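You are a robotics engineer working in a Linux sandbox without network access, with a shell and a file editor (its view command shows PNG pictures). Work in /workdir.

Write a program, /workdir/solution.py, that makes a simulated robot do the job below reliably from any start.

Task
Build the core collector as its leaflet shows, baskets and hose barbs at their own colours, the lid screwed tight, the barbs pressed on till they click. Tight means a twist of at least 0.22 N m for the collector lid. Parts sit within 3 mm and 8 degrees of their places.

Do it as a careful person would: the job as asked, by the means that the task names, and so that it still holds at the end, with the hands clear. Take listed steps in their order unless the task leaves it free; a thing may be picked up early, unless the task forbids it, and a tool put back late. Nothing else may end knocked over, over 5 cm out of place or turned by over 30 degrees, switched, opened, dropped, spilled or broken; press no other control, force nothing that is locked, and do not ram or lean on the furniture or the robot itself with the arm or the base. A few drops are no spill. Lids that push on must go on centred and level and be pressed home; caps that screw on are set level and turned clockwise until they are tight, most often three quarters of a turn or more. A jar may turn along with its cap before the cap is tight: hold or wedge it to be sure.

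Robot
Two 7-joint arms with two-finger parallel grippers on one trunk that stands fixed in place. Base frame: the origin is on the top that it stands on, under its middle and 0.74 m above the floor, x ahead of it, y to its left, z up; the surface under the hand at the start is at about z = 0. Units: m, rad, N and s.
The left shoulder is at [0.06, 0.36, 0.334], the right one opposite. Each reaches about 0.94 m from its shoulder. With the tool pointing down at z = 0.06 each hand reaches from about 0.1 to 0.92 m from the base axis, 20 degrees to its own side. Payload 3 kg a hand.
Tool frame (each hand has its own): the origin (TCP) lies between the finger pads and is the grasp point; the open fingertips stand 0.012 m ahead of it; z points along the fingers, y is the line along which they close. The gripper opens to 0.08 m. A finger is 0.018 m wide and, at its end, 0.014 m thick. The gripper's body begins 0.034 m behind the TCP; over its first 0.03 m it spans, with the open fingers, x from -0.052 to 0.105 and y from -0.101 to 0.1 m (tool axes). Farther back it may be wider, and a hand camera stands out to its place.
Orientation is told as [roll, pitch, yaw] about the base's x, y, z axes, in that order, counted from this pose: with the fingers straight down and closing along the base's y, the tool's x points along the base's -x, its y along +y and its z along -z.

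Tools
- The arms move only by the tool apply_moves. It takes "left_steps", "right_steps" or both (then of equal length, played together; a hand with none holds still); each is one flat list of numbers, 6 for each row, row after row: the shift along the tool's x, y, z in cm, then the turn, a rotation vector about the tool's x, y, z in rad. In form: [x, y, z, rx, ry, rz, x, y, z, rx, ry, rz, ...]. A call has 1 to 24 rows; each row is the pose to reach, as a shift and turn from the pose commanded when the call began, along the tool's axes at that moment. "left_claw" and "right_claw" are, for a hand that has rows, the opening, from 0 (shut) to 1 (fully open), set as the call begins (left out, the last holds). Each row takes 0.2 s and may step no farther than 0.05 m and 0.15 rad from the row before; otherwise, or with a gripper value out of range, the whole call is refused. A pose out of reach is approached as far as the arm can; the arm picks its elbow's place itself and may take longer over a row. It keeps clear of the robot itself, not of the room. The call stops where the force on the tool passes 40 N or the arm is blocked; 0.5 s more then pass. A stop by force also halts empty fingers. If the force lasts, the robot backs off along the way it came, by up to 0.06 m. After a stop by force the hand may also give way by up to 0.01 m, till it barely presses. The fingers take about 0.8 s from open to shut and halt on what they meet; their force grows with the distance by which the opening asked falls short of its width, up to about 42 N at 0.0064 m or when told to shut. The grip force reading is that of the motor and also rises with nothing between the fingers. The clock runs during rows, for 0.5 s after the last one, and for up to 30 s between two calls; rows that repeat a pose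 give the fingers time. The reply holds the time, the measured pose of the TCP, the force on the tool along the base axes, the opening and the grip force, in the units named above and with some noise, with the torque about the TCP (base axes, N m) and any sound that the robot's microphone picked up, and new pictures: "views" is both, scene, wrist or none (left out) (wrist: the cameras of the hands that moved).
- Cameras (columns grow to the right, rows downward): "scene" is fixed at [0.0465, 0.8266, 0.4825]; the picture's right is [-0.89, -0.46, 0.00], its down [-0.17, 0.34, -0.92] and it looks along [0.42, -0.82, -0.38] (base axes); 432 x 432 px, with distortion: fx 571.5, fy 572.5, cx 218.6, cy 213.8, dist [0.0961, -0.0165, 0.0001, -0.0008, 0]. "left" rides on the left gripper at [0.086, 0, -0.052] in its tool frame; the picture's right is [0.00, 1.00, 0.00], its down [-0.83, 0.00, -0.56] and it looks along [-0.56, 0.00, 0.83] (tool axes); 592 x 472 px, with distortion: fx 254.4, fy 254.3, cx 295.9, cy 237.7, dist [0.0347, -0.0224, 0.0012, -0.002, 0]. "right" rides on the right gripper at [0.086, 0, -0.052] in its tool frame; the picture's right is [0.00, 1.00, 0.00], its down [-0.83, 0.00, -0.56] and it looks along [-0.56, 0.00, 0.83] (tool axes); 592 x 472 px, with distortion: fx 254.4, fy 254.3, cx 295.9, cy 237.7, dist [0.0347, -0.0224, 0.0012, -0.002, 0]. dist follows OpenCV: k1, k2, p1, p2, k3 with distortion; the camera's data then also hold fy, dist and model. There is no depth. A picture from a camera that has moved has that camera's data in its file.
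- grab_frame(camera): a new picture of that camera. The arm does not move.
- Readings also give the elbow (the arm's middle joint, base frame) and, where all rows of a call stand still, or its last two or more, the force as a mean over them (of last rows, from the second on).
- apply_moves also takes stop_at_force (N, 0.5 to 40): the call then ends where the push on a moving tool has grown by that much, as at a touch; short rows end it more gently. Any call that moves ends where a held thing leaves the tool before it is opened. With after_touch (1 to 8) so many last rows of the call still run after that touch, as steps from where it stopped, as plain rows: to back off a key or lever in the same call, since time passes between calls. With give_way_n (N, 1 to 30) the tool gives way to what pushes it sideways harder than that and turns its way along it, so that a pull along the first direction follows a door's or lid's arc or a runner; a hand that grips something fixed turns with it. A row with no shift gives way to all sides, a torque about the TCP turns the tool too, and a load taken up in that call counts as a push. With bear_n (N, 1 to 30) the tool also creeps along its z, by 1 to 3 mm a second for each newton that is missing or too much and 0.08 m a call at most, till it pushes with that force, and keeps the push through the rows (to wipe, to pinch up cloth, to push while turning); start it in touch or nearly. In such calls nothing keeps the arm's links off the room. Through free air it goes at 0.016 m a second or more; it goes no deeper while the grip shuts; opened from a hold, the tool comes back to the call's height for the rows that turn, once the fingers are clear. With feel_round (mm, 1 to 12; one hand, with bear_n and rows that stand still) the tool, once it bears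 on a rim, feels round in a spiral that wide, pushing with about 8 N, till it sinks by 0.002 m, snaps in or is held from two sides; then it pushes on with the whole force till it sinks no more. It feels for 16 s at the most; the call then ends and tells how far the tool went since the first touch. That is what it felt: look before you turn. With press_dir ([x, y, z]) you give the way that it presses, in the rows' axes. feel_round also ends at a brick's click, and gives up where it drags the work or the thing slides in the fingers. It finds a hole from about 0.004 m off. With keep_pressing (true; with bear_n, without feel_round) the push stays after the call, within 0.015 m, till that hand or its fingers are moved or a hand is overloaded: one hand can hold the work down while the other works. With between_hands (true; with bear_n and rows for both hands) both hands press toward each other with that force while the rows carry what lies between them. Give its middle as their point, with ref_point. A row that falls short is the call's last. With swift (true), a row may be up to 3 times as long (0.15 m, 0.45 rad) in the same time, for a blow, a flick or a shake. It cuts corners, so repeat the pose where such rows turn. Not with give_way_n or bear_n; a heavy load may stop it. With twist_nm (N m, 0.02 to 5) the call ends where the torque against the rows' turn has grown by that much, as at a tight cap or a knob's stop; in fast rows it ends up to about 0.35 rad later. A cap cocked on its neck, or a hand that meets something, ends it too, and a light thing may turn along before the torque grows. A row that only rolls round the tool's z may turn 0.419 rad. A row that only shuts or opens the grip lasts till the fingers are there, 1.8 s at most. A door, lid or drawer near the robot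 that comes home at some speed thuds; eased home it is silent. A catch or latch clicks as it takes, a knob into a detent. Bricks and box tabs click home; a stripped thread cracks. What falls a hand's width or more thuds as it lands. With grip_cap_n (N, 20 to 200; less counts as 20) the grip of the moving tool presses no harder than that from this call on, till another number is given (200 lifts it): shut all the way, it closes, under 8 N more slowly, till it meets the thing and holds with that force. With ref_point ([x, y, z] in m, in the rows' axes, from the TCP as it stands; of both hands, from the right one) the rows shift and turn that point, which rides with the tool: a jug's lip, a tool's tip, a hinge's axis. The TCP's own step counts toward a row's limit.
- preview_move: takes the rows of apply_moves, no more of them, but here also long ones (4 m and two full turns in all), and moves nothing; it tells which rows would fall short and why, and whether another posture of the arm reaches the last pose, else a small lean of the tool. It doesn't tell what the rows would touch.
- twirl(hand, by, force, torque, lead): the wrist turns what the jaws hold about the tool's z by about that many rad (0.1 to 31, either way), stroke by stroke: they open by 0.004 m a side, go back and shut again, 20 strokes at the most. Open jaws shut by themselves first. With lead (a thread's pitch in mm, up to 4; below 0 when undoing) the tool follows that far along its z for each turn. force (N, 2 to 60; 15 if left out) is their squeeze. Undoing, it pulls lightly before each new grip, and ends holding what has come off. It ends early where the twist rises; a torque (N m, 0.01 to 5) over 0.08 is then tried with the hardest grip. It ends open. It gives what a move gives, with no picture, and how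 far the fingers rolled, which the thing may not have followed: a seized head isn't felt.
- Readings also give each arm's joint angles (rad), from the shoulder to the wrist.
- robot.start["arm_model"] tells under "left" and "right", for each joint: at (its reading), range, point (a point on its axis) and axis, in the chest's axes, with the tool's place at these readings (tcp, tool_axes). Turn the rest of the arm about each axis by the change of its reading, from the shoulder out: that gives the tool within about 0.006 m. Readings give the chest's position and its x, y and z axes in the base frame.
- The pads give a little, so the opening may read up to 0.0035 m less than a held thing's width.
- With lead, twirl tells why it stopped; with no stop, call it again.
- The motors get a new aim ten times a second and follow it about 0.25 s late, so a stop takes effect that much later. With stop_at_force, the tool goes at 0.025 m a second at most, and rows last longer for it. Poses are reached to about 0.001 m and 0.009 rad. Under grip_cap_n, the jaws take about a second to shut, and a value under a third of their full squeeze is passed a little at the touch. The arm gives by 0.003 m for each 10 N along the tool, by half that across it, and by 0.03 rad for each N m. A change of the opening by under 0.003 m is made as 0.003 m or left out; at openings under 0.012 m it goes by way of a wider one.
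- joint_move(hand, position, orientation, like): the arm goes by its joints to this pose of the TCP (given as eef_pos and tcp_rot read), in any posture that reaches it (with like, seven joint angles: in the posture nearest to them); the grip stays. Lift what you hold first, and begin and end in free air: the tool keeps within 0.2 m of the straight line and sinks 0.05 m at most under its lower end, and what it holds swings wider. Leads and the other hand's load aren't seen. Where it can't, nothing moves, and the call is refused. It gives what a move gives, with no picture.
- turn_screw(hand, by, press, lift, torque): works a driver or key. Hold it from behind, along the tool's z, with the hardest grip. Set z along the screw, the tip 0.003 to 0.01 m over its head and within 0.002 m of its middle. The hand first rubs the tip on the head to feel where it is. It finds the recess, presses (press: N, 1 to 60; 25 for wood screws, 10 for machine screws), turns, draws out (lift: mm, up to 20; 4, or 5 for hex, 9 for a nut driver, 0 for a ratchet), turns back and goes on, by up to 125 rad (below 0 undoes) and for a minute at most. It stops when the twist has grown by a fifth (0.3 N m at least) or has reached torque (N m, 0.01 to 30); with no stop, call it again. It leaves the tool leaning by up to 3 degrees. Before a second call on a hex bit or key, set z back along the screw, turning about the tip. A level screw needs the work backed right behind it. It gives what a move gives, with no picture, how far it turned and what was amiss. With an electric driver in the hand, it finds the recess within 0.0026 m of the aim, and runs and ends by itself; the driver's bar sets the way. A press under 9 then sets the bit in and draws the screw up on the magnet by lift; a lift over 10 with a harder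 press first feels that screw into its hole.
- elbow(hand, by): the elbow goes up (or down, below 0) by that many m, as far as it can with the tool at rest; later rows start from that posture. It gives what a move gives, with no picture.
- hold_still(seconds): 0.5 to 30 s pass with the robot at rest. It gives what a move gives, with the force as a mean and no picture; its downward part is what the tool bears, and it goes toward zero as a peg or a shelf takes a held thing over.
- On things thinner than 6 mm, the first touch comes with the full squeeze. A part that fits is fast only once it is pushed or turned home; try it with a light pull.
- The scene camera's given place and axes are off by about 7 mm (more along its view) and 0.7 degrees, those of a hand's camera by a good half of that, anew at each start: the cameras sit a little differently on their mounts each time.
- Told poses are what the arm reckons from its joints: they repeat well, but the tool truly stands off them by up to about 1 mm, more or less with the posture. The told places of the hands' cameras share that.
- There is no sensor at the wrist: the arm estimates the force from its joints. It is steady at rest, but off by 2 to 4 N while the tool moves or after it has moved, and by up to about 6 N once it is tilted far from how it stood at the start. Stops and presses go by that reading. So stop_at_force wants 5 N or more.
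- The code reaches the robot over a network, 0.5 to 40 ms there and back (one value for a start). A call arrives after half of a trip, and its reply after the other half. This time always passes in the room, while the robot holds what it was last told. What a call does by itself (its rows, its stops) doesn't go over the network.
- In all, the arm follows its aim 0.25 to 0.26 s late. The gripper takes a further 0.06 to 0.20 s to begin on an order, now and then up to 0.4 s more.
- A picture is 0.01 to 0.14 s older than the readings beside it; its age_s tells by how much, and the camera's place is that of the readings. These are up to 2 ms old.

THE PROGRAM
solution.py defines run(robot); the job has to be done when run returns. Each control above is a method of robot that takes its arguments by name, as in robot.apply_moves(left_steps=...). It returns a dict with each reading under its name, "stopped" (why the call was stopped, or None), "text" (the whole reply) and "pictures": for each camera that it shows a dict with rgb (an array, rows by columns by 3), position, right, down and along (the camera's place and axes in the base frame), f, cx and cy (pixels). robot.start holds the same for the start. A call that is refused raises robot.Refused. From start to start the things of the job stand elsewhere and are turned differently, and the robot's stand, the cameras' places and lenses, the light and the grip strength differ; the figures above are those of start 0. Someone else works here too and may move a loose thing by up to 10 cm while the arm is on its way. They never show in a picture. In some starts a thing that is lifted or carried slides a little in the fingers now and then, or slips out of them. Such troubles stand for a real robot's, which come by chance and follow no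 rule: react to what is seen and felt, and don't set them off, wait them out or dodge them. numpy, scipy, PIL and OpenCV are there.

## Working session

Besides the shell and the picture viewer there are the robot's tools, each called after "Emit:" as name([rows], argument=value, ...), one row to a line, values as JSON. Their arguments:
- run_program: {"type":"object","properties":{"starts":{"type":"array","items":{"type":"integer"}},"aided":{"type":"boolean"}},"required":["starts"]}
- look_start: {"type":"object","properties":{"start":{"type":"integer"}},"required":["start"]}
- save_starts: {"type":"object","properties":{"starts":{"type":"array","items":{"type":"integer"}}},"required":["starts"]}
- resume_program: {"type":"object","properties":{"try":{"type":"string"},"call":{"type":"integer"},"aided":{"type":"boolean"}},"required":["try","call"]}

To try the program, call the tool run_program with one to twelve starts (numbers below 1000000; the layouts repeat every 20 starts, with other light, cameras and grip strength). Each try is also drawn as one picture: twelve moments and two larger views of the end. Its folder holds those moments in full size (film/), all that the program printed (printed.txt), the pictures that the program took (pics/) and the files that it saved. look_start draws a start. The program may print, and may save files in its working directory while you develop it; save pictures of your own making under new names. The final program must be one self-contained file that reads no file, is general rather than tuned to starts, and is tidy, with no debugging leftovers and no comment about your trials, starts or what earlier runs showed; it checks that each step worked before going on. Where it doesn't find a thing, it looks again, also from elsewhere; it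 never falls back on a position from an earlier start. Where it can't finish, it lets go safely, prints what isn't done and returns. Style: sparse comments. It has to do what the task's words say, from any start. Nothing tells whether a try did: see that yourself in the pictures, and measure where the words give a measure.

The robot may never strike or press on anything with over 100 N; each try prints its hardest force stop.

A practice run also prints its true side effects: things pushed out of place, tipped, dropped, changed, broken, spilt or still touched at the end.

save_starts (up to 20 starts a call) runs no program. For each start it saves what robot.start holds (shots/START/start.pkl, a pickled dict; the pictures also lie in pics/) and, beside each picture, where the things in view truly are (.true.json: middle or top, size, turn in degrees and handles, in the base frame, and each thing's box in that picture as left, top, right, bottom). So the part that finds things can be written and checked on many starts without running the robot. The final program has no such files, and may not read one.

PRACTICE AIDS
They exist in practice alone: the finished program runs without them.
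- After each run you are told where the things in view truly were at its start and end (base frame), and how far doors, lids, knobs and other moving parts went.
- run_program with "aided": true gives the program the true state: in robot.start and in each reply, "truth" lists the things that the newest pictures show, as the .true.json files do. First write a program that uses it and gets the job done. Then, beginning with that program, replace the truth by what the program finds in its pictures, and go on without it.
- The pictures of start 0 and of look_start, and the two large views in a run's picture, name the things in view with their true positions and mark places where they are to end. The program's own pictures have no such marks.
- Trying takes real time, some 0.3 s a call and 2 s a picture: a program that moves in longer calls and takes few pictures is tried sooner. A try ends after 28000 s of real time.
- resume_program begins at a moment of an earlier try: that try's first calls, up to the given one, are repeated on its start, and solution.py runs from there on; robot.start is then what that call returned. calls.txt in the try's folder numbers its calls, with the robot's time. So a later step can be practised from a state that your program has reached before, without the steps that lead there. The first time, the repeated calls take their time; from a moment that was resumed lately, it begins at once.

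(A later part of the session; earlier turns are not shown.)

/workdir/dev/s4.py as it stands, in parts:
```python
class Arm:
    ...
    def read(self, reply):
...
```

Emit:
run_program(starts=[132,133,134,135,136,137,138,139,244,247,248,251], aided=true)

```text
start 132: the program ran to its end; ended at 877 s after 635 calls; force stops 0; side effects: none; picture: runs/030_start132/film.png
truly, at the start (base frame, m): sieve disc middle [0.241, 0.225, 0.019], turned -48.0 degrees; basket carousel middle [0.421, 0.165, 0.02], turned 10.0 degrees; red core basket middle [0.39, -0.02, 0.031], turned -90.0 degrees; orange core basket middle [0.333, 0.117, 0.031], turned 137.0 degrees; yellow core basket middle [0.363, -0.102, 0.031], turned 144.0 degrees; green core basket middle [0.39, 0.06, 0.031], turned -90.0 degrees; blue core basket middle [0.429, -0.085, 0.031], turned -26.0 degrees; purple core basket middle [0.39, 0.02, 0.031], turned -90.0 degrees; seal ring middle [0.265, -0.205, 0.012], turned -90.0 degrees; collector lid middle [0.427, -0.225, 0.035], turned -176.0 degrees; vacuum hose barb middle [0.45, 0.003, 0.017], turned -113.0 degrees; probe hose barb middle [0.45, -0.03, 0.025], turned -90.0 degrees; yellow sorting bin middle [0.6, 0.395, 0.028], turned -90.0 degrees; core collector leaflet middle [0.62, 0.0, 0.133], turned -90.0 degrees; grey sorting bin middle [0.6, -0.395, 0.028], turned -90.0 degrees; core collector board middle [0.345, 0.0, 0.009], turned -90.0 degrees
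truly, at the end (base frame, m): basket carousel middle [0.27, 0.0, 0.054], turned -90.0 degrees; red core basket middle [0.27, -0.036, 0.047], turned -91.0 degrees; orange core basket middle [0.301, -0.017, 0.047], turned 137.0 degrees; yellow core basket middle [0.301, 0.018, 0.047], turned 145.0 degrees; green core basket middle [0.271, 0.037, 0.047], turned -90.0 degrees; blue core basket middle [0.239, 0.018, 0.047], turned -26.0 degrees; purple core basket middle [0.239, -0.018, 0.047], turned -135.0 degrees; seal ring middle [0.27, 0.0, 0.042], turned -105.0 degrees; collector lid middle [0.27, 0.001, 0.073], turned -92.0 degrees; vacuum hose barb middle [0.268, -0.045, 0.099], turned -116.0 degrees; probe hose barb middle [0.271, 0.047, 0.099], turned -87.0 degrees; collector cup middle [0.27, 0.001, 0.038], turned -90.0 degrees; core collector board middle [0.345, 0.0, 0.009], turned -90.0 degrees; core collector leaflet middle [0.62, 0.0, 0.133], turned -90.0 degrees; blue sorting bin middle [0.6, 0.55, 0.028], turned -90.0 degrees
blue barb: it is not where it was.
The collector is built.

start 133: the program ran to its end; ended at 766 s after 576 calls; force stops 0; side effects: none; picture: runs/030_start133/film.png
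truly, at the start (base frame, m): sieve disc middle [0.287, 0.205, 0.017], turned -68.0 degrees; basket carousel middle [0.426, 0.17, 0.02], turned 174.0 degrees; red core basket middle [0.39, -0.12, 0.031], turned -90.0 degrees; orange core basket middle [0.326, 0.003, 0.031], turned -158.0 degrees; yellow core basket middle [0.327, -0.211, 0.031], turned -141.0 degrees; green core basket middle [0.39, -0.04, 0.031], turned -90.0 degrees; blue core basket middle [0.39, -0.16, 0.031], turned -90.0 degrees; purple core basket middle [0.419, -0.079, 0.031], turned -44.0 degrees; seal ring middle [0.251, -0.319, 0.012], turned -72.0 degrees; collector lid middle [0.425, -0.305, 0.035], turned -90.0 degrees; vacuum hose barb middle [0.468, -0.101, 0.017], turned -74.0 degrees; probe hose barb middle [0.45, -0.13, 0.025], turned -90.0 degrees; core collector leaflet middle [0.62, -0.1, 0.133], turned -90.0 degrees; yellow sorting bin middle [0.6, 0.295, 0.028], turned -90.0 degrees; grey sorting bin middle [0.6, -0.495, 0.028], turned -90.0 degrees; core collector board middle [0.345, -0.1, 0.009], turned -90.0 degrees
truly, at the end (base frame, m): sieve disc middle [0.27, -0.099, 0.031], turned -61.0 degrees; basket carousel middle [0.27, -0.1, 0.054], turned -90.0 degrees; red core basket middle [0.27, -0.137, 0.047], turned -90.0 degrees; orange core basket middle [0.301, -0.118, 0.047], turned -157.0 degrees; green core basket middle [0.27, -0.064, 0.047], turned -90.0 degrees; blue core basket middle [0.239, -0.082, 0.047], turned -90.0 degrees; purple core basket middle [0.239, -0.118, 0.047], turned -44.0 degrees; seal ring middle [0.27, -0.099, 0.042], turned -102.0 degrees; collector lid middle [0.27, -0.1, 0.073], turned -91.0 degrees; vacuum hose barb middle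 [0.269, -0.146, 0.099], turned 62.0 degrees; probe hose barb middle [0.271, -0.054, 0.099], turned -91.0 degrees; collector cup middle [0.27, -0.1, 0.038], turned -90.0 degrees; core collector board middle [0.345, -0.1, 0.009], turned -90.0 degrees; core collector leaflet middle [0.62, -0.1, 0.133], turned -90.0 degrees; teal sorting bin middle [0.6, -0.65, 0.028], turned -90.0 degrees
sieve: it is not where it was.
The collector is built.

start 134: the program ran to its end; ended at 797 s after 570 calls; force stops 1, the hardest at 40 N; side effects: none; picture: runs/030_start134/film.png
truly, at the start (base frame, m): sieve disc middle [0.265, 0.215, 0.019], turned -90.0 degrees; basket carousel middle [0.394, 0.234, 0.02], turned 171.0 degrees; red core basket middle [0.39, -0.02, 0.031], turned -90.0 degrees; orange core basket middle [0.359, 0.103, 0.031], turned 79.0 degrees; yellow core basket middle [0.427, -0.098, 0.031], turned 157.0 degrees; green core basket middle [0.39, 0.06, 0.031], turned -90.0 degrees; blue core basket middle [0.39, -0.06, 0.031], turned -90.0 degrees; purple core basket middle [0.39, 0.02, 0.031], turned -90.0 degrees; seal ring middle [0.265, -0.205, 0.012], turned -90.0 degrees; collector lid middle [0.425, -0.205, 0.035], turned -90.0 degrees; vacuum hose barb middle [0.45, 0.03, 0.025], turned -90.0 degrees; probe hose barb middle [0.463, -0.053, 0.017], turned -131.0 degrees; grey sorting bin middle [0.6, -0.395, 0.028], turned -90.0 degrees; core collector leaflet middle [0.62, 0.0, 0.133], turned -90.0 degrees; yellow sorting bin middle [0.6, 0.395, 0.028], turned -90.0 degrees; teal sorting bin middle [0.6, -0.55, 0.028], turned -90.0 degrees
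truly, at the end (base frame, m): sieve disc middle [0.271, 0.001, 0.031], turned -98.0 degrees; basket carousel middle [0.271, 0.0, 0.054], turned -89.0 degrees; red core basket middle [0.271, -0.036, 0.047], turned -90.0 degrees; orange core basket middle [0.302, -0.017, 0.047], turned 80.0 degrees; yellow core basket middle [0.301, 0.019, 0.047], turned 142.0 degrees; green core basket middle [0.27, 0.036, 0.047], turned -90.0 degrees; blue core basket middle [0.24, 0.018, 0.047], turned -90.0 degrees; purple core basket middle [0.24, -0.018, 0.047], turned -135.0 degrees; seal ring middle [0.271, 0.001, 0.042], turned -89.0 degrees; collector lid middle [0.27, 0.0, 0.073], turned -91.0 degrees; vacuum hose barb middle [0.27, -0.046, 0.099], turned -88.0 degrees; probe hose barb middle [0.271, 0.046, 0.099], turned 56.0 degrees; collector cup middle [0.27, 0.0, 0.038], turned -90.0 degrees; core collector board middle [0.345, 0.0, 0.009], turned -90.0 degrees; core collector leaflet middle [0.62, 0.0, 0.133], turned -90.0 degrees; blue sorting bin middle [0.6, 0.55, 0.028], turned -90.0 degrees
The collector is built.

start 135: the program ran to its end; ended at 817 s after 580 calls; force stops 1, the hardest at 40 N; side effects: none; picture: runs/030_start135/film.png
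truly, at the start (base frame, m): sieve disc middle [0.216, 0.261, 0.019], turned -179.0 degrees; basket carousel middle [0.42, 0.235, 0.02], turned 90.0 degrees; red core basket middle [0.39, -0.02, 0.031], turned -90.0 degrees; orange core basket middle [0.397, 0.153, 0.031], turned 62.0 degrees; yellow core basket middle [0.362, -0.102, 0.031], turned -118.0 degrees; green core basket middle [0.39, 0.06, 0.031], turned -90.0 degrees; blue core basket middle [0.39, -0.06, 0.031], turned -90.0 degrees; purple core basket middle [0.39, 0.02, 0.031], turned -90.0 degrees; seal ring middle [0.265, -0.205, 0.012], turned -90.0 degrees; collector lid middle [0.418, -0.237, 0.035], turned -86.0 degrees; vacuum hose barb middle [0.45, 0.03, 0.025], turned -90.0 degrees; probe hose barb middle [0.435, -0.022, 0.017], turned -93.0 degrees; core collector leaflet middle [0.621, 0.024, 0.133], turned -90.0 degrees; grey sorting bin middle [0.6, -0.395, 0.028], turned -90.0 degrees; core collector board middle [0.345, 0.0, 0.009], turned -90.0 degrees; yellow sorting bin middle [0.6, 0.395, 0.028], turned -90.0 degrees
truly, at the end (base frame, m): basket carousel middle [0.27, -0.001, 0.054], turned -90.0 degrees; red core basket middle [0.27, -0.036, 0.047], turned -90.0 degrees; orange core basket middle [0.301, -0.019, 0.047], turned 77.0 degrees; yellow core basket middle [0.302, 0.017, 0.047], turned -118.0 degrees; green core basket middle [0.271, 0.035, 0.047], turned -90.0 degrees; blue core basket middle [0.239, 0.017, 0.047], turned -90.0 degrees; purple core basket middle [0.24, -0.019, 0.047], turned -135.0 degrees; seal ring middle [0.27, 0.0, 0.042], turned -90.0 degrees; collector lid middle [0.27, 0.0, 0.073], turned -92.0 degrees; vacuum hose barb middle [0.269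, -0.046, 0.099], turned -91.0 degrees; probe hose barb middle [0.272, 0.046, 0.099], turned 58.0 degrees; collector cup middle [0.27, 0.0, 0.038], turned -90.0 degrees; core collector board middle [0.345, 0.0, 0.009], turned -90.0 degrees; core collector leaflet middle [0.621, 0.024, 0.133], turned -90.0 degrees; blue sorting bin middle [0.6, 0.55, 0.028], turned -90.0 degrees
carousel: the fingers did not close on it.
The collector is built.

start 136: the program ran to its end; ended at 746 s after 540 calls; force stops 0; side effects: none; picture: runs/030_start136/film.png
truly, at the start (base frame, m): sieve disc middle [0.248, 0.258, 0.019], turned -7.0 degrees; basket carousel middle [0.437, 0.208, 0.02], turned 25.0 degrees; red core basket middle [0.39, -0.02, 0.031], turned -90.0 degrees; orange core basket middle [0.327, 0.102, 0.031], turned -74.0 degrees; yellow core basket middle [0.39, -0.1, 0.031], turned -90.0 degrees; green core basket middle [0.39, 0.06, 0.031], turned -90.0 degrees; blue core basket middle [0.39, -0.06, 0.031], turned -90.0 degrees; purple core basket middle [0.39, 0.02, 0.031], turned -90.0 degrees; collector lid middle [0.425, -0.205, 0.035], turned -90.0 degrees; vacuum hose barb middle [0.438, 0.057, 0.017], turned -110.0 degrees; probe hose barb middle [0.45, -0.03, 0.025], turned -90.0 degrees; grey sorting bin middle [0.6, -0.395, 0.028], turned -90.0 degrees; yellow sorting bin middle [0.6, 0.395, 0.028], turned -90.0 degrees; core collector leaflet middle [0.62, 0.0, 0.133], turned -90.0 degrees; teal sorting bin middle [0.6, -0.55, 0.028], turned -90.0 degrees; blue sorting bin middle [0.6, 0.55, 0.028], turned -90.0 degrees
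truly, at the end (base frame, m): sieve disc middle [0.271, 0.0, 0.031], turned -7.0 degrees; basket carousel middle [0.27, 0.0, 0.054], turned -88.0 degrees; red core basket middle [0.27, -0.036, 0.047], turned -90.0 degrees; orange core basket middle [0.301, -0.018, 0.047], turned -74.0 degrees; yellow core basket middle [0.301, 0.019, 0.047], turned -120.0 degrees; green core basket middle [0.269, 0.036, 0.047], turned -90.0 degrees; blue core basket middle [0.238, 0.018, 0.047], turned -90.0 degrees; purple core basket middle [0.239, -0.019, 0.047], turned -135.0 degrees; seal ring middle [0.27, -0.001, 0.042], turned 114.0 degrees; collector lid middle [0.27, 0.0, 0.073], turned -93.0 degrees; vacuum hose barb middle [0.268, -0.046, 0.099], turned 58.0 degrees; probe hose barb middle [0.272, 0.046, 0.099], turned -92.0 degrees; collector cup middle [0.27, 0.0, 0.038], turned -90.0 degrees; core collector board middle [0.345, 0.0, 0.009], turned -90.0 degrees; core collector leaflet middle [0.62, 0.0, 0.133], turned -90.0 degrees; blue sorting bin middle [0.6, 0.55, 0.028], turned -90.0 degrees
The collector is built.

start 137: the program ran to its end; ended at 778 s after 603 calls; force stops 0; side effects: none; picture: runs/030_start137/film.png
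truly, at the start (base frame, m): sieve disc middle [0.274, 0.413, 0.017], turned 2.0 degrees; basket carousel middle [0.425, 0.385, 0.02], turned 13.0 degrees; red core basket middle [0.39, 0.08, 0.031], turned -90.0 degrees; orange core basket middle [0.363, 0.249, 0.031], turned -40.0 degrees; yellow core basket middle [0.312, 0.003, 0.031], turned 145.0 degrees; green core basket middle [0.39, 0.16, 0.031], turned -90.0 degrees; blue core basket middle [0.425, 0.022, 0.031], turned -149.0 degrees; purple core basket middle [0.39, 0.12, 0.031], turned -90.0 degrees; seal ring middle [0.265, -0.105, 0.012], turned -90.0 degrees; collector lid middle [0.412, -0.166, 0.035], turned 92.0 degrees; vacuum hose barb middle [0.45, 0.13, 0.025], turned -90.0 degrees; probe hose barb middle [0.45, 0.07, 0.025], turned -90.0 degrees; core collector leaflet middle [0.62, 0.1, 0.133], turned -90.0 degrees; yellow sorting bin middle [0.6, 0.495, 0.028], turned -90.0 degrees; blue sorting bin middle [0.6, 0.65, 0.028], turned -90.0 degrees; grey sorting bin middle [0.6, -0.295, 0.028], turned -90.0 degrees
truly, at the end (base frame, m): sieve disc middle [0.27, 0.1, 0.031], turned 2.0 degrees; basket carousel middle [0.271, 0.099, 0.054], turned -92.0 degrees; red core basket middle [0.27, 0.064, 0.047], turned -90.0 degrees; orange core basket middle [0.301, 0.081, 0.047], turned -41.0 degrees; yellow core basket middle [0.303, 0.117, 0.047], turned 84.0 degrees; green core basket middle [0.272, 0.135, 0.047], turned -60.0 degrees; blue core basket middle [0.241, 0.118, 0.047], turned -150.0 degrees; purple core basket middle [0.24, 0.083, 0.047], turned -136.0 degrees; seal ring middle [0.272, 0.101, 0.042], turned -92.0 degrees; collector lid middle [0.271, 0.1, 0.073], turned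 -92.0 degrees; vacuum hose barb middle [0.269, 0.054, 0.099], turned -92.0 degrees; probe hose barb middle [0.272, 0.146, 0.099], turned -91.0 degrees; collector cup middle [0.271, 0.1, 0.038], turned -90.0 degrees; core collector board middle [0.345, 0.1, 0.009], turned -90.0 degrees; core collector leaflet middle [0.62, 0.1, 0.133], turned -90.0 degrees; blue sorting bin middle [0.6, 0.65, 0.028], turned -90.0 degrees
The collector is built.

start 138: the program ran to its end; ended at 692 s after 522 calls; force stops 0; side effects: none; picture: runs/030_start138/film.png
truly, at the start (base frame, m): sieve disc middle [0.259, 0.263, 0.019], turned 8.0 degrees; basket carousel middle [0.417, 0.306, 0.02], turned 144.0 degrees; red core basket middle [0.416, 0.056, 0.031], turned 131.0 degrees; orange core basket middle [0.414, 0.202, 0.031], turned 96.0 degrees; yellow core basket middle [0.421, -0.005, 0.031], turned -91.0 degrees; green core basket middle [0.39, 0.16, 0.031], turned -90.0 degrees; blue core basket middle [0.361, 0.031, 0.031], turned 108.0 degrees; purple core basket middle [0.39, 0.12, 0.031], turned -90.0 degrees; seal ring middle [0.265, -0.105, 0.012], turned -90.0 degrees; collector lid middle [0.412, -0.171, 0.035], turned 2.0 degrees; vacuum hose barb middle [0.45, 0.13, 0.025], turned -90.0 degrees; probe hose barb middle [0.45, 0.07, 0.025], turned -90.0 degrees; yellow sorting bin middle [0.6, 0.495, 0.028], turned -90.0 degrees; core collector leaflet middle [0.622, 0.106, 0.133], turned -90.0 degrees; blue sorting bin middle [0.6, 0.65, 0.028], turned -90.0 degrees; grey sorting bin middle [0.6, -0.295, 0.028], turned -90.0 degrees
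truly, at the end (base frame, m): sieve disc middle [0.27, 0.1, 0.031], turned 11.0 degrees; basket carousel middle [0.27, 0.1, 0.054], turned -90.0 degrees; red core basket middle [0.27, 0.064, 0.047], turned 131.0 degrees; orange core basket middle [0.301, 0.082, 0.047], turned 95.0 degrees; yellow core basket middle [0.301, 0.118, 0.047], turned -91.0 degrees; green core basket middle [0.271, 0.136, 0.047], turned -45.0 degrees; blue core basket middle [0.239, 0.118, 0.047], turned 108.0 degrees; purple core basket middle [0.239, 0.083, 0.047], turned -135.0 degrees; seal ring middle [0.27, 0.101, 0.042], turned -89.0 degrees; collector lid middle [0.27, 0.1, 0.073], turned -92.0 degrees; vacuum hose barb middle [0.269, 0.054, 0.099], turned -92.0 degrees; probe hose barb middle [0.271, 0.146, 0.099], turned -90.0 degrees; collector cup middle [0.27, 0.1, 0.038], turned -90.0 degrees; core collector board middle [0.345, 0.1, 0.009], turned -90.0 degrees; core collector leaflet middle [0.622, 0.106, 0.133], turned -90.0 degrees; blue sorting bin middle [0.6, 0.65, 0.028], turned -90.0 degrees
sieve: the part has slipped out.
The collector is built.

start 139: the program ran to its end; ended at 812 s after 602 calls; force stops 1, the hardest at 40 N; side effects: none; picture: runs/030_start139/film.png
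truly, at the start (base frame, m): sieve disc middle [0.275, 0.249, 0.019], turned -99.0 degrees; basket carousel middle [0.429, 0.236, 0.02], turned -180.0 degrees; red core basket middle [0.39, -0.02, 0.031], turned -90.0 degrees; orange core basket middle [0.341, 0.151, 0.031], turned 106.0 degrees; yellow core basket middle [0.39, -0.1, 0.031], turned -90.0 degrees; green core basket middle [0.39, 0.06, 0.031], turned -90.0 degrees; blue core basket middle [0.39, -0.06, 0.031], turned -90.0 degrees; purple core basket middle [0.39, 0.02, 0.031], turned -90.0 degrees; seal ring middle [0.265, -0.205, 0.012], turned -90.0 degrees; collector lid middle [0.425, -0.205, 0.035], turned -90.0 degrees; vacuum hose barb middle [0.465, 0.047, 0.017], turned 173.0 degrees; probe hose barb middle [0.45, -0.03, 0.025], turned -90.0 degrees; core collector leaflet middle [0.62, 0.0, 0.133], turned -90.0 degrees; yellow sorting bin middle [0.6, 0.395, 0.028], turned -90.0 degrees; core collector board middle [0.345, 0.0, 0.009], turned -90.0 degrees; collector cup middle [0.27, 0.0, 0.038], turned -90.0 degrees
truly, at the end (base frame, m): sieve disc middle [0.27, 0.0, 0.031], turned -98.0 degrees; basket carousel middle [0.27, 0.0, 0.054], turned -90.0 degrees; red core basket middle [0.269, -0.036, 0.047], turned -90.0 degrees; orange core basket middle [0.301, -0.018, 0.047], turned 105.0 degrees; yellow core basket middle [0.301, 0.018, 0.047], turned -120.0 degrees; green core basket middle [0.27, 0.036, 0.047], turned -90.0 degrees; blue core basket middle [0.239, 0.019, 0.047], turned -90.0 degrees; purple core basket middle [0.238, -0.017, 0.047], turned -135.0 degrees; seal ring middle [0.27, 0.0, 0.042], turned -90.0 degrees; collector lid middle [0.27, 0.0, 0.073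], turned -92.0 degrees; vacuum hose barb middle [0.269, -0.046, 0.099], turned 29.0 degrees; probe hose barb middle [0.272, 0.046, 0.099], turned -91.0 degrees; collector cup middle [0.27, 0.0, 0.038], turned -90.0 degrees; core collector board middle [0.345, 0.0, 0.009], turned -90.0 degrees; core collector leaflet middle [0.62, 0.0, 0.133], turned -90.0 degrees; blue sorting bin middle [0.6, 0.55, 0.028], turned -90.0 degrees
The collector is built.

start 244: the program ran to its end; ended at 757 s after 543 calls; force stops 0; side effects: none; picture: runs/030_start244/film.png
truly, at the start (base frame, m): sieve disc middle [0.184, 0.257, 0.019], turned -179.0 degrees; basket carousel middle [0.415, 0.215, 0.02], turned -55.0 degrees; red core basket middle [0.39, -0.02, 0.031], turned -90.0 degrees; orange core basket middle [0.431, 0.113, 0.031], turned -54.0 degrees; yellow core basket middle [0.337, -0.105, 0.031], turned -106.0 degrees; green core basket middle [0.39, 0.06, 0.031], turned -90.0 degrees; blue core basket middle [0.39, -0.06, 0.031], turned -90.0 degrees; purple core basket middle [0.39, 0.02, 0.031], turned -90.0 degrees; seal ring middle [0.265, -0.205, 0.012], turned -90.0 degrees; collector lid middle [0.425, -0.205, 0.035], turned -90.0 degrees; vacuum hose barb middle [0.45, 0.03, 0.025], turned -90.0 degrees; probe hose barb middle [0.453, -0.005, 0.017], turned -43.0 degrees; yellow sorting bin middle [0.6, 0.395, 0.028], turned -90.0 degrees; grey sorting bin middle [0.6, -0.395, 0.028], turned -90.0 degrees; core collector leaflet middle [0.62, 0.0, 0.133], turned -90.0 degrees; blue sorting bin middle [0.6, 0.55, 0.028], turned -90.0 degrees
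truly, at the end (base frame, m): sieve disc middle [0.269, 0.0, 0.031], turned 172.0 degrees; basket carousel middle [0.269, 0.0, 0.054], turned -90.0 degrees; red core basket middle [0.269, -0.036, 0.047], turned -90.0 degrees; orange core basket middle [0.301, -0.018, 0.047], turned -59.0 degrees; yellow core basket middle [0.301, 0.018, 0.047], turned -105.0 degrees; green core basket middle [0.27, 0.036, 0.047], turned -135.0 degrees; blue core basket middle [0.238, 0.018, 0.047], turned -90.0 degrees; purple core basket middle [0.238, -0.018, 0.047], turned -90.0 degrees; seal ring middle [0.269, -0.001, 0.042], turned -91.0 degrees; collector lid middle [0.269, 0.0, 0.073], turned -91.0 degrees; vacuum hose barb middle [0.268, -0.046, 0.099], turned -90.0 degrees; probe hose barb middle [0.27, 0.046, 0.099], turned 59.0 degrees; collector cup middle [0.269, 0.0, 0.038], turned -90.0 degrees; core collector board middle [0.345, 0.0, 0.009], turned -90.0 degrees; core collector leaflet middle [0.62, 0.0, 0.133], turned -90.0 degrees; blue sorting bin middle [0.6, 0.55, 0.028], turned -90.0 degrees
The collector is built.

start 247: the program ran to its end; ended at 763 s after 551 calls; force stops 0; side effects: none; picture: runs/030_start247/film.png
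truly, at the start (base frame, m): basket carousel middle [0.364, 0.286, 0.02], turned 26.0 degrees; red core basket middle [0.34, -0.02, 0.031], turned -90.0 degrees; orange core basket middle [0.356, 0.17, 0.031], turned -157.0 degrees; yellow core basket middle [0.272, -0.113, 0.031], turned 127.0 degrees; green core basket middle [0.34, 0.06, 0.031], turned -90.0 degrees; blue core basket middle [0.34, -0.06, 0.031], turned -90.0 degrees; purple core basket middle [0.34, 0.02, 0.031], turned -90.0 degrees; seal ring middle [0.215, -0.205, 0.012], turned -90.0 degrees; collector lid middle [0.375, -0.205, 0.035], turned -90.0 degrees; vacuum hose barb middle [0.4, 0.03, 0.025], turned -90.0 degrees; probe hose barb middle [0.372, -0.046, 0.017], turned -163.0 degrees; core collector leaflet middle [0.57, 0.0, 0.133], turned -90.0 degrees; yellow sorting bin middle [0.55, 0.395, 0.028], turned -90.0 degrees; grey sorting bin middle [0.55, -0.395, 0.028], turned -90.0 degrees; core collector board middle [0.295, 0.0, 0.009], turned -90.0 degrees; blue sorting bin middle [0.55, 0.55, 0.028], turned -90.0 degrees
truly, at the end (base frame, m): basket carousel middle [0.22, 0.0, 0.054], turned -91.0 degrees; red core basket middle [0.22, -0.037, 0.047], turned -90.0 degrees; orange core basket middle [0.251, -0.018, 0.047], turned -127.0 degrees; yellow core basket middle [0.251, 0.017, 0.047], turned 127.0 degrees; green core basket middle [0.222, 0.035, 0.047], turned -90.0 degrees; blue core basket middle [0.19, 0.018, 0.047], turned -105.0 degrees; purple core basket middle [0.189, -0.018, 0.047], turned -90.0 degrees; seal ring middle [0.22, -0.001, 0.042], turned -135.0 degrees; collector lid middle [0.22, 0.0, 0.073], turned -91.0 degrees; vacuum hose barb middle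 [0.219, -0.046, 0.099], turned -91.0 degrees; probe hose barb middle [0.221, 0.046, 0.099], turned -31.0 degrees; collector cup middle [0.22, 0.0, 0.038], turned -90.0 degrees; core collector board middle [0.295, 0.0, 0.009], turned -90.0 degrees; core collector leaflet middle [0.57, 0.0, 0.133], turned -90.0 degrees; blue sorting bin middle [0.55, 0.55, 0.028], turned -90.0 degrees
The collector is built.

start 248: the program ran to its end; ended at 859 s after 627 calls; force stops 0; side effects: none; picture: runs/030_start248/film.png
truly, at the start (base frame, m): sieve disc middle [0.179, 0.163, 0.019], turned 92.0 degrees; basket carousel middle [0.402, 0.188, 0.02], turned -63.0 degrees; red core basket middle [0.39, -0.12, 0.031], turned -90.0 degrees; orange core basket middle [0.302, -0.003, 0.031], turned -163.0 degrees; yellow core basket middle [0.39, -0.2, 0.031], turned -90.0 degrees; green core basket middle [0.39, -0.04, 0.031], turned -90.0 degrees; blue core basket middle [0.39, -0.16, 0.031], turned -90.0 degrees; purple core basket middle [0.39, -0.08, 0.031], turned -90.0 degrees; seal ring middle [0.265, -0.305, 0.012], turned -90.0 degrees; collector lid middle [0.425, -0.305, 0.035], turned -90.0 degrees; vacuum hose barb middle [0.437, -0.043, 0.017], turned -172.0 degrees; probe hose barb middle [0.459, -0.122, 0.017], turned 136.0 degrees; grey sorting bin middle [0.6, -0.495, 0.028], turned -90.0 degrees; core collector leaflet middle [0.622, -0.073, 0.133], turned -90.0 degrees; yellow sorting bin middle [0.6, 0.295, 0.028], turned -90.0 degrees; teal sorting bin middle [0.6, -0.65, 0.028], turned -90.0 degrees
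truly, at the end (base frame, m): basket carousel middle [0.271, -0.1, 0.054], turned -90.0 degrees; red core basket middle [0.271, -0.136, 0.047], turned -90.0 degrees; orange core basket middle [0.302, -0.118, 0.047], turned -148.0 degrees; yellow core basket middle [0.302, -0.082, 0.047], turned -120.0 degrees; green core basket middle [0.271, -0.064, 0.047], turned -90.0 degrees; blue core basket middle [0.24, -0.082, 0.047], turned -90.0 degrees; purple core basket middle [0.24, -0.118, 0.047], turned -90.0 degrees; seal ring middle [0.269, -0.099, 0.042], turned -88.0 degrees; collector lid middle [0.27, -0.1, 0.073], turned -91.0 degrees; vacuum hose barb middle [0.269, -0.146, 0.099], turned 62.0 degrees; probe hose barb middle [0.271, -0.054, 0.099], turned -102.0 degrees; collector cup middle [0.27, -0.1, 0.038], turned -90.0 degrees; core collector board middle [0.345, -0.1, 0.009], turned -90.0 degrees; core collector leaflet middle [0.622, -0.073, 0.133], turned -90.0 degrees; teal sorting bin middle [0.6, -0.65, 0.028], turned -90.0 degrees
The collector is built.

start 251: the program ran to its end; ended at 743 s after 548 calls; force stops 0; side effects: none; picture: runs/030_start251/film.png
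truly, at the start (base frame, m): sieve disc middle [0.257, 0.334, 0.019], turned 2.0 degrees; basket carousel middle [0.448, 0.268, 0.02], turned -89.0 degrees; red core basket middle [0.39, 0.03, 0.031], turned -90.0 degrees; orange core basket middle [0.284, 0.169, 0.031], turned 38.0 degrees; yellow core basket middle [0.309, -0.063, 0.031], turned -51.0 degrees; green core basket middle [0.39, 0.11, 0.031], turned -90.0 degrees; blue core basket middle [0.39, -0.01, 0.031], turned -90.0 degrees; purple core basket middle [0.39, 0.07, 0.031], turned -90.0 degrees; seal ring middle [0.265, -0.155, 0.012], turned -90.0 degrees; collector lid middle [0.425, -0.155, 0.035], turned -90.0 degrees; vacuum hose barb middle [0.45, 0.08, 0.025], turned -90.0 degrees; probe hose barb middle [0.45, 0.02, 0.025], turned -90.0 degrees; core collector leaflet middle [0.62, 0.05, 0.133], turned -90.0 degrees; core collector board middle [0.345, 0.05, 0.009], turned -90.0 degrees; yellow sorting bin middle [0.6, 0.445, 0.028], turned -90.0 degrees; grey sorting bin middle [0.6, -0.345, 0.028], turned -90.0 degrees
truly, at the end (base frame, m): basket carousel middle [0.27, 0.05, 0.054], turned -91.0 degrees; red core basket middle [0.269, 0.013, 0.047], turned -90.0 degrees; orange core basket middle [0.301, 0.031, 0.047], turned 39.0 degrees; yellow core basket middle [0.302, 0.067, 0.047], turned -51.0 degrees; green core basket middle [0.27, 0.085, 0.047], turned -90.0 degrees; blue core basket middle [0.24, 0.069, 0.047], turned -90.0 degrees; purple core basket middle [0.238, 0.032, 0.047], turned -135.0 degrees; seal ring middle [0.271, 0.049, 0.042], turned -74.0 degrees; collector lid middle [0.27, 0.049, 0.073], turned -91.0 degrees; vacuum hose barb middle [0.269, 0.003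, 0.099], turned -109.0 degrees; probe hose barb middle [0.271, 0.095, 0.099], turned 13.0 degrees; collector cup middle [0.27, 0.049, 0.038], turned -90.0 degrees; core collector board middle [0.345, 0.05, 0.009], turned -90.0 degrees; core collector leaflet middle [0.62, 0.05, 0.133], turned -90.0 degrees
The collector is built.
```

```bash
cd /workdir/dev; for s in 132 133 135; do echo == $s; grep "   # " ../runs/030_start$s/log.txt | grep -B4 -A0 TROUBLE | cut -c1-150; grep "   # " ../runs/030_start$s/log.txt | sed -n '/TROUBLE/,$p' | grep -m1 "# plan" | cut -c1-120; done; for s in 134 135 139; do echo == $s; grep -n -B2 -A1 -i -E "> .*(force on|40 N|passed)" ../runs/030_start$s/log.txt | cut -c1-230 | head -8; done
```

```text
== 132
   # follow lid(269.1,0.3,46.0 t0 y-1 |e -0.9,-0.7,-0.0 T0 Y-1) 0.83 0.44
   # sits green barb(270.1,46.5,82.7 t0 |e 0.1,-0.5,0.2 T0) [0.2,0.2,0.7] 0.87 0.31
   # plan blue barb(454.2,19.4,16.6 t90 |e 1.3,-0.3,0.6 T90) left 3.7 [-6.6,0.0,10.7] 0.03 goal [345.6,198.1,16.6]
   # best blue barb(454.2,19.4,16.6 t90 |e -23.7,67.7,-0.4 T90) 0.0
   # TROUBLE blue barb it is not where it was
   # plan blue barb(457.2,-58.0,16.6 t90 |e -0.4,0.1,-0.4 T90) right 3.0 [-6.6,0.0,7.3] 0.03 goal [316.0,198.8,16.6]
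== 133
   # best blue barb(452.5,-96.5,16.6 t90 |e -0.1,-1.3,-0.4 T90) 0.9
   # plan sieve(286.2,203.6,6.3 t7 |e -0.8,-0.1,0.2 T7) right 2.5 [0.0,0.0,20.7] 0.04 goal [269.3,-100.8,20.0]
   # best sieve(279.7,206.0,6.5 t7 |e -18.3,-91.6,6.5 T0) 0.07
   # best sieve(428.0,170.0,8.0 t0 |e 130.0,-129.0,8.0 T0) 0.0
   # TROUBLE sieve it is not where it was
   # plan sieve(298.1,297.2,0.0 t0 |e 0.1,-1.8,0.0 T0) right 3.6 [0.0,0.0,20.7] 0.04 goal [269.1,-100.5,20.0]
== 135
   # pierced sieve(270.0,-0.7,20.0 t0 |e 1.0,-0.7,-0.0 T0) 0.5227987
   # plan carousel(418.7,235.4,8.0 t0 y-180 |e -1.3,0.4,-0.5 T0 Y-180) right 1.7 [0.0,0.0,20.5] 0.04 goal [270.0,-0.7,42.0]
   # best carousel(420.7,234.1,8.0 t0 y-180 |e 0.7,-0.9,-0.5 T0 Y-180) 1.0
   # best carousel(420.6,234.1,8.0 t0 y-180 |e 0.6,-0.9,-0.5 T0 Y-180) 1.0
   # TROUBLE carousel the fingers did not close on it
   # plan carousel(454.9,223.2,8.0 t0 y180 |e -1.1,0.2,-0.5 T0 Y179) left 1.9 [0.0,0.0,20.5] 0.04 goal [269.3,0.0,42.0]
== 134
134-   # peek sieve(269.9,-0.0,69.5 t0 |e -1.2,-0.1,-0.5 T0)
135-50 t87.7 apply_moves right rows24 {'stop_at_force': 7} p[0.2692, -0.0001, 0.0851] r[-0.003, 0.009, -2.878] F[-2.6, -0.5, -0.6] M[0.18, -0.26, 0.09] w0.0201 g40.6 q[0.5, 0.2, 0.5, 2.7, -0.3, 0.3, -2.1]
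136:      > right joints allow a turn about the tool's z of: [4.538, -2.094] | stopped in row 5 (right hand): the force on the tool changed by as much as was asked; the commanded pose now lies on the row's line, as far along as th
137-51 t93.0 apply_moves right rows24 {'stop_at_force': 7} p[0.269, -0.0004, 0.0505] r[-0.003, 0.009, -2.878] F[-4.2, -1.8, 0.7] M[0.31, -0.42, 0.35] w0.0201 g39.8 q[0.6, 0.3, 0.4, 2.6, -0.5, 0.2, -2.0]
138-      > right joints allow a turn about the tool's z of: [5.236, -2.094]
139-52 t95.5 apply_moves right rows9 {'stop_at_force': 7} p[0.269, -0.0002, 0.0397] r[0.003, 0.003, -2.885] F[-5.0, -1.5, 1.8] M[0.16, -0.37, 0.3] w0.0201 g40.1 q[0.6, 0.3, 0.3, 2.6, -0.5, 0.2, -2.0]
140:      > right joints allow a turn about the tool's z of: [5.236, -2.094] | stopped in row 9 (right hand): the force on the tool changed by as much as was asked; the commanded pose now lies on the row's line, as far along as th
141-53 t96.2 apply_moves right rows1 {'stop_at_force': 7} p[0.269, -0.0001, 0.0394] r[0.002, 0.007, -2.875] F[-8.8, -2.9, 4.8] M[0.18, -0.43, 0.28] w0.0201 g40.1 q[0.6, 0.3, 0.3, 2.6, -0.5, 0.2, -2.0]
== 135
275-   # peek carousel(269.5,0.4,69.7 t0 y0 |e -0.5,0.4,0.2 T0 Y0)
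276-102 t172.9 apply_moves left rows20 {'stop_at_force': 7} p[0.2699, -0.0003, 0.0624] r[0.004, -0.003, -2.89] F[0.6, -0.9, 0.4] M[0.23, 0.13, 0.01] w0.0214 g37.4 q[0.3, 0.3, 0.6, 2.6, -0.6, 0.3, -1.4]
277:      > left joints allow a turn about the tool's z of: [2.618, -4.712] | stopped in row 20 (left hand): the force on the tool changed by as much as was asked; the commanded pose now lies on the row's line, as far along as the
278-103 t173.9 apply_moves left rows1 {'stop_at_force': 7} p[0.2702, -0.0001, 0.0622] r[-0.002, -0.004, -2.885] F[-0.8, 2.5, 1.9] M[-0.04, -0.11, -0.07] w0.0214 g37.8 q[0.3, 0.3, 0.6, 2.6, -0.6, 0.3, -1.4]
279:      > left joints allow a turn about the tool's z of: [2.618, -4.712] | stopped in row 1 (left hand): the force on the tool changed by as much as was asked; the commanded pose now lies on the row's line, as far along as the 
280-   # sunk carousel(270.1,-0.1,42.2 t0 y-0 |e 0.1,-0.1,-0.3 T0 Y0) [-0.8,2.5,1.9]
--
356-   # peek yellow basket(300.9,18.1,48.9 t0 |e -0.1,0.1,-0.1 T1)
== 139
136-      > right joints allow a turn about the tool's z of: [4.712, -2.618]
137-51 t93.4 apply_moves right rows11 {'stop_at_force': 7} p[0.271, 0.0002, 0.04] r[-0.005, 0.002, 2.874] F[-0.3, 1.0, 2.5] M[-0.14, -0.12, 0.19] w0.0215 g38.4 q[0.8, 0.3, 0.2, 2.6, -0.3, 0.2, -1.6]
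138:      > right joints allow a turn about the tool's z of: [4.712, -2.618] | stopped in row 11 (right hand): the force on the tool changed by as much as was asked; the commanded pose now lies on the row's line, as far along as t
139-52 t94.1 apply_moves right rows1 {'stop_at_force': 7} p[0.271, 0.0, 0.0399] r[-0.004, -0.009, 2.883] F[-0.8, -0.9, 4.7] M[-0.12, -0.23, 0.14] w0.0215 g38.0 q[0.8, 0.3, 0.2, 2.6, -0.3, 0.2, -1.7]
--
219-   # peek carousel(270.0,0.7,69.2 t0 y-0 |e 1.0,-0.3,-0.3 T0 Y0)
220-84 t134.3 apply_moves right rows19 {'stop_at_force': 7} p[0.2702, 0.0003, 0.0861] r[0.001, 0.002, 1.566] F[0.2, 1.5, 2.4] M[-0.11, -0.02, 0.23] w0.0211 g38.0 q[0.6, 0.2, 0.4, 2.7, -0.2, 0.3, -0.4]
221:      > right joints allow a turn about the tool's z of: [2.618, -3.84] | stopped in row 5 (right hand): the force on the tool changed by as much as was asked; the commanded pose now lies on the row's line, as far along as the
```

```bash
cd /workdir/dev; L=../runs/030_start136/log.txt; grep -E "twist_nm|# stroke|torque" $L | tail -14 | sed 's/ q\[.*//' | cut -c1-220; python3 - <<'E'
import glob,re
for d in sorted(glob.glob('/workdir/runs/028_*')+glob.glob('/workdir/runs/030_*')):
    L=open(d+'/log.txt').read()
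    st=re.findall(r'# stroke (\d+) (\w+) (\d)',L)
    Mz=[float(m) for m in re.findall(r"twist_nm': 0.3\}.*?M\[[^,]*,[^,]*, ([-\d.]+)\]",L)]
    print(d[-12:],[(a,b[0]) for a,b,c in st[-5:]],Mz[-5:],'clicks',len(re.findall('heard.*snap',L)))
E
```

```text
377 t516.4 apply_moves right rows8 {'twist_nm': 0.3} p[0.2699, -0.0003, 0.0957] r[0.002, -0.005, 2.358] F[0.6, 1.3, -2.1] M[0.21, -0.41, -0.11] w0.0328 g33.0
   # stroke 523 True 0 [0.6,1.3,-2.1] 0.033
383 t525.7 apply_moves right rows24 {'twist_nm': 0.3} p[0.27, -0.0002, 0.0962] r[0.0, -0.005, 1.796] F[-1.8, 1.5, -0.6] M[-0.05, -0.34, -0.34] w0.0328 g26.8
      > right joints allow a turn about the tool's z of: [2.793, -3.665] | stopped in row 21 (right hand): the torque grew by the amount asked; the commanded pose is now the measured one
   # stroke 555 False 1 [-1.8,1.5,-0.6] 0.033
389 t530.5 apply_moves right rows24 {'twist_nm': 0.3} p[0.2701, -0.0004, 0.0959] r[0.0, -0.006, 1.79] F[-1.4, 1.2, -0.9] M[-0.09, -0.4, -0.24] w0.0328 g26.3
      > right joints allow a turn about the tool's z of: [2.793, -3.665] | stopped in row 3 (right hand): the torque grew by the amount asked; the commanded pose is now the measured one
   # stroke 556 False 2 [-1.4,1.2,-0.9] 0.033
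528 t733.8 apply_moves right rows24 {'twist_nm': 0.3} p[0.2697, 0.0001, 0.0969] r[0.002, 0.003, 1.924] F[1.7, 1.2, -0.1] M[0.12, -0.04, -0.2] w0.0312 g27.3
      > right joints allow a turn about the tool's z of: [3.665, -2.618] | stopped in row 3 (right hand): the torque grew by the amount asked; the commanded pose is now the measured one
   # stroke 1 False 1 [1.7,1.2,-0.1] 0.031
534 t738.7 apply_moves right rows24 {'twist_nm': 0.3} p[0.2699, -0.0003, 0.0968] r[-0.002, -0.005, 1.916] F[1.3, 0.6, -0.6] M[0.32, -0.44, -0.26] w0.0312 g27.2
      > right joints allow a turn about the tool's z of: [3.665, -2.618] | stopped in row 3 (right hand): the torque grew by the amount asked; the commanded pose is now the measured one
   # stroke 1 False 2 [1.3,0.6,-0.6] 0.031
028_start120 [('523', 'T'), ('557', 'F'), ('558', 'F'), ('1', 'F'), ('1', 'F')] [-0.05, -0.36, -0.37, -0.13, 0.0] clicks 2
028_start121 [('563', 'T'), ('568', 'F'), ('569', 'F'), ('1', 'F'), ('2', 'F')] [-0.13, -0.43, -0.67, -0.49, -0.33] clicks 2
028_start122 [('523', 'T'), ('552', 'F'), ('552', 'F'), ('0', 'F'), ('1', 'F')] [0.15, 0.0, 0.1, 0.05, 0.04] clicks 2
028_start123 [('524', 'T'), ('557', 'F'), ('558', 'F'), ('1', 'F'), ('1', 'F')] [-0.03, -0.17, -0.14, -0.06, 0.01] clicks 2
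028_start124 [('541', 'T'), ('554', 'F'), ('554', 'F'), ('1', 'F'), ('1', 'F')] [0.07, -0.35, -0.27, 0.01, -0.14] clicks 2
028_start125 [('524', 'T'), ('554', 'F'), ('556', 'F'), ('1', 'F'), ('1', 'F')] [-0.05, -0.08, -0.25, 0.16, -0.04] clicks 2
028_start126 [('523', 'T'), ('556', 'F'), ('557', 'F'), ('1', 'F'), ('1', 'F')] [0.03, -0.19, -0.16, -0.22, -0.1] clicks 2
028_start127 [('523', 'T'), ('554', 'F'), ('554', 'F'), ('1', 'F'), ('1', 'F')] [0.16, -0.2, -0.12, 0.05, -0.19] clicks 2
028_start128 [('548', 'T'), ('555', 'F'), ('555', 'F'), ('1', 'F'), ('2', 'F')] [-0.02, -0.02, 0.0, 0.02, 0.04] clicks 2
028_start129 [('524', 'T'), ('554', 'F'), ('555', 'F'), ('0', 'F'), ('0', 'F')] [-0.13, -0.18, -0.13, -0.17, 0.03] clicks 2
028_start130 [('523', 'T'), ('555', 'F'), ('556', 'F'), ('1', 'F'), ('1', 'F')] [-0.01, -0.19, -0.55, -0.19, -0.06] clicks 2
028_start131 [('528', 'T'), ('554', 'F'), ('554', 'F'), ('1', 'F'), ('1', 'F')] [0.04, -0.36, -0.05, -0.41, -0.09] clicks 2
030_start132 [('537', 'T'), ('550', 'F'), ('551', 'F'), ('1', 'F'), ('1', 'F')] [0.05, -0.16, -0.31, -0.02, 0.16] clicks 2
030_start133 [('545', 'T'), ('553', 'F'), ('554', 'F'), ('1', 'F'), ('1', 'F')] [0.0, -0.24, -0.21, -0.18, -0.12] clicks 2
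030_start134 [('523', 'T'), ('558', 'F'), ('558', 'F'), ('1', 'F'), ('1', 'F')] [0.17, -0.03, -0.1, -0.06, -0.04] clicks 2
030_start135 [('532', 'T'), ('552', 'F'), ('553', 'F'), ('1', 'F'), ('1', 'F')] [0.09, 0.01, -0.12, 0.04, -0.13] clicks 2
030_start136 [('523', 'T'), ('555', 'F'), ('556', 'F'), ('1', 'F'), ('1', 'F')] [-0.11, -0.34, -0.24, -0.2, -0.26] clicks 2
030_start137 [('548', 'T'), ('552', 'F'), ('553', 'F'), ('1', 'F'), ('2', 'F')] [-0.09, -0.28, -0.2, -0.44, -0.35] clicks 2
030_start138 [('523', 'T'), ('556', 'F'), ('556', 'F'), ('1', 'F'), ('1', 'F')] [-0.04, -0.31, -0.35, -0.23, -0.19] clicks 2
030_start139 [('552', 'T'), ('553', 'F'), ('553', 'F'), ('1', 'F'), ('1', 'F')] [0.01, -0.05, -0.19, -0.12, 0.01] clicks 2
030_start244 [('523', 'T'), ('552', 'F'), ('552', 'F'), ('1', 'F'), ('1', 'F')] [0.28, 0.06, -0.02, -0.06, -0.05] clicks 2
030_start247 [('523', 'T'), ('555', 'F'), ('556', 'F'), ('0', 'F'), ('1', 'F')] [0.22, -0.27, -0.38, 0.13, -0.11] clicks 2
030_start248 [('545', 'T'), ('555', 'F'), ('556', 'F'), ('1', 'F'), ('2', 'F')] [0.0, -0.07, -0.33, -0.17, -0.1] clicks 2
030_start251 [('523', 'T'), ('557', 'F'), ('558', 'F'), ('1', 'F'), ('1', 'F')] [0.16, -0.14, 0.06, -0.41, -0.34] clicks 2
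```

```bash
cd /workdir; grep -l -E "twist_nm|twirl" runs/0[01]*/log.txt runs/02[0-4]*/log.txt | tr '\n' ' '; ls dev/e*.py dev/*.md dev/*.txt 2>/dev/null | tr '\n' ' '; grep -h -o -E "twist_nm': [0-9.]+|twirl.*\}" runs/0[01]*/log.txt runs/02[0-4]*/log.txt | sort | uniq -c
```

```text
runs/008_start3/log.txt runs/009_start3/log.txt runs/010_start3/log.txt runs/015_start3/log.txt runs/016_start3/log.txt runs/018_start0/log.txt runs/018_start4/log.txt runs/018_start7/log.txt runs/019_start1/log.txt runs/019_start12/log.txt runs/019_start13/log.txt runs/019_start14/log.txt runs/019_start15/log.txt runs/019_start16/log.txt runs/019_start17/log.txt runs/019_start19/log.txt runs/019_start2/log.txt runs/019_start4/log.txt runs/019_start5/log.txt runs/019_start9/log.txt runs/024_start1/log.txt runs/024_start12/log.txt runs/024_start8/log.txt dev/e1.py dev/e10.py dev/e11.py dev/e12.py dev/e13.py dev/e14.py dev/e15.py dev/e2.py dev/e3.py dev/e4.py dev/e5.py dev/e6.py dev/e7.py dev/e8.py dev/e9.py dev/ed.py dev/o0.txt dev/o1.txt       1 twirl right rows0 {'hand': 'right', 'by': 12.0, 'force': 20, 'torque': 0.3, 'lead': 2.0}
      1 twirl right rows0 {'hand': 'right', 'by': 9.0, 'force': 20, 'torque': 0.3, 'lead': 3.0}
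    199 twist_nm': 0.3
      7 twist_nm': 0.35
```

```bash
cd /workdir; for r in 008_start3 009_start3 010_start3; do echo == $r; grep -n -A3 -E "twist_nm|twirl" runs/$r/log.txt | grep -v "picture" | sed 's/ q\[.*//; s/right joints allow[^|]*|//' | cut -c1-330 | tail -22; done
```

```text
== 008_start3
64:33 t261.5 twirl right rows0 {'hand': 'right', 'by': 12.0, 'force': 20, 'torque': 0.3, 'lead': 2.0} p[0.2666, -0.0041, 0.0948] r[-0.002, 0.002, 0.751] F[0.5, -0.7, -0.5] M[0.15, 0.05, 0.06] w0.0519 g0.1
65-      > stops so far: 1, the hardest at 40 N | fingers rolled: 11.257 | strokes: 6 | stopped: the twist at the wrist rose to the torque asked for
67-   # collector lid {'name': 'collector lid', 'centre': [0.267, -0.004, 0.073], 'size': [0.129, 0.129, 0.054], 'yaw': 10.0, 'tilt': 0, 'foot_top_z': [0.046, 0.1]}
68-   # collector cup {'name': 'collector cup', 'centre': [0.267, -0.004, 0.038], 'size': [0.136, 0.136, 0.06], 'yaw': -92.0, 'tilt': 0, 'foot_top_z': [0.008, 0.068]}
69-   # seal ring {'name': 'seal ring', 'centre': [0.267, -0.005, 0.042], 'size': [0.131, 0.131, 0.008], 'yaw': -104.0, 'tilt': 0, 'foot_top_z': [0.038, 0.046]}
== 009_start3
13:7 t246.2 twirl right rows0 {'hand': 'right', 'by': 9.0, 'force': 20, 'torque': 0.3, 'lead': 3.0} p[0.2666, -0.0028, 0.0953] r[0.002, 0.0, 0.049] F[-0.4, -0.4, -0.1] M[0.0, -0.12, 0.16] w0.0521 g0.1
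14-      > stops so far: 1, the hardest at 40 N | fingers rolled: 9.006 | strokes: 4
16-   # lid [0.268, -0.003, 0.076] 119.0 0 cup [0.268, -0.003, 0.038] -89.0 hand 2.8 F [-0.4 -0.4 -0.1] M [ 0.   -0.12  0.16]
17-9 t251.6 apply_moves right rows24 {'right_claw': 0.625} p[0.2669, -0.0026, 0.0961] r[0.0, 0.002, 2.808] F[1.5, -3.5, 4.4] M[0.08, 0.05, -0.01] w0.049 g0.2
18-      >  stops so far: 1, the hardest at 40 N
== 010_start3
13:7 t219.9 apply_moves right rows24 {'twist_nm': 0.35} p[0.2672, -0.0031, 0.0962] r[0.002, 0.002, 0.45] F[-5.0, -0.2, -1.7] M[-0.09, -0.6, 0.14] w0.034 g40.0
14-      >  stops so far: 1, the hardest at 40 N
15:8 t220.8 apply_moves right rows2 {'twist_nm': 0.35} p[0.2672, -0.0031, 0.0962] r[0.002, 0.002, 0.258] F[-4.9, 2.9, -9.4] M[0.09, -0.29, 0.02] w0.034 g40.1
16-      >  stops so far: 1, the hardest at 40 N
18-   # lid [0.268, -0.003, 0.076] -165.0 0 cup [0.268, -0.003, 0.038] -89.0 hand 14.8 [ 0.2672 -0.0031  0.0962] 0.034 F [-4.9  2.9 -9.4] M [ 0.09 -0.29  0.02]
--
31:16 t233.5 apply_moves right rows24 {'twist_nm': 0.35} p[0.2669, -0.0031, 0.0984] r[0.0, 0.0, 0.45] F[-2.3, 1.1, -0.6] M[0.01, -0.27, 0.05] w0.0331 g40.4
32-      >  stops so far: 1, the hardest at 40 N
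33:17 t234.4 apply_moves right rows2 {'twist_nm': 0.35} p[0.2669, -0.003, 0.0983] r[0.0, 0.002, 0.255] F[-4.4, 2.4, -0.6] M[0.05, -0.26, 0.15] w0.0331 g40.0
34-      >  stops so far: 1, the hardest at 40 N
36-   # lid [0.268, -0.003, 0.075] 51.0 0 cup [0.268, -0.003, 0.038] -89.0 hand 14.6 [ 0.2669 -0.003   0.0983] 0.0331 F [-4.4  2.4 -0.6] M [ 0.05 -0.26  0.15]
--
49:25 t246.8 apply_moves right rows24 {'twist_nm': 0.35} p[0.2674, -0.0031, 0.0969] r[0.002, 0.004, 0.452] F[-1.1, -0.1, 1.3] M[-0.11, -0.27, 0.06] w0.0315 g40.1
50-      >  stops so far: 1, the hardest at 40 N
51:26 t247.7 apply_moves right rows2 {'twist_nm': 0.35} p[0.2674, -0.003, 0.0968] r[0.002, 0.004, 0.253] F[0.2, 0.4, 0.7] M[0.11, 0.01, 0.1] w0.0315 g40.3
52-      >  stops so far: 1, the hardest at 40 N
54-   # lid [0.268, -0.003, 0.074] -94.0 0 cup [0.268, -0.003, 0.038] -89.0 hand 14.5 [ 0.2674 -0.003   0.0968] 0.0315 F [0.2 0.4 0.7] M [0.11 0.01 0.1 ]
--
67:34 t259.3 apply_moves right rows24 {'twist_nm': 0.35} p[0.2671, -0.0027, 0.0959] r[0.001, -0.003, 0.655] F[-2.2, 1.9, -1.0] M[0.04, 0.38, -0.01] w0.0312 g40.0
68-      >  stops so far: 1, the hardest at 40 N | stopped in row 24 (right hand): the torque grew by the amount asked; the commanded pose is now the measured one
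70-   # lid [0.268, -0.003, 0.073] 150.0 0 cup [0.268, -0.003, 0.038] -93.0 hand 37.5 [ 0.2671 -0.0027  0.0959] 0.0312 F [-2.2  1.9 -1. ] M [ 0.04  0.38 -0.01]
```

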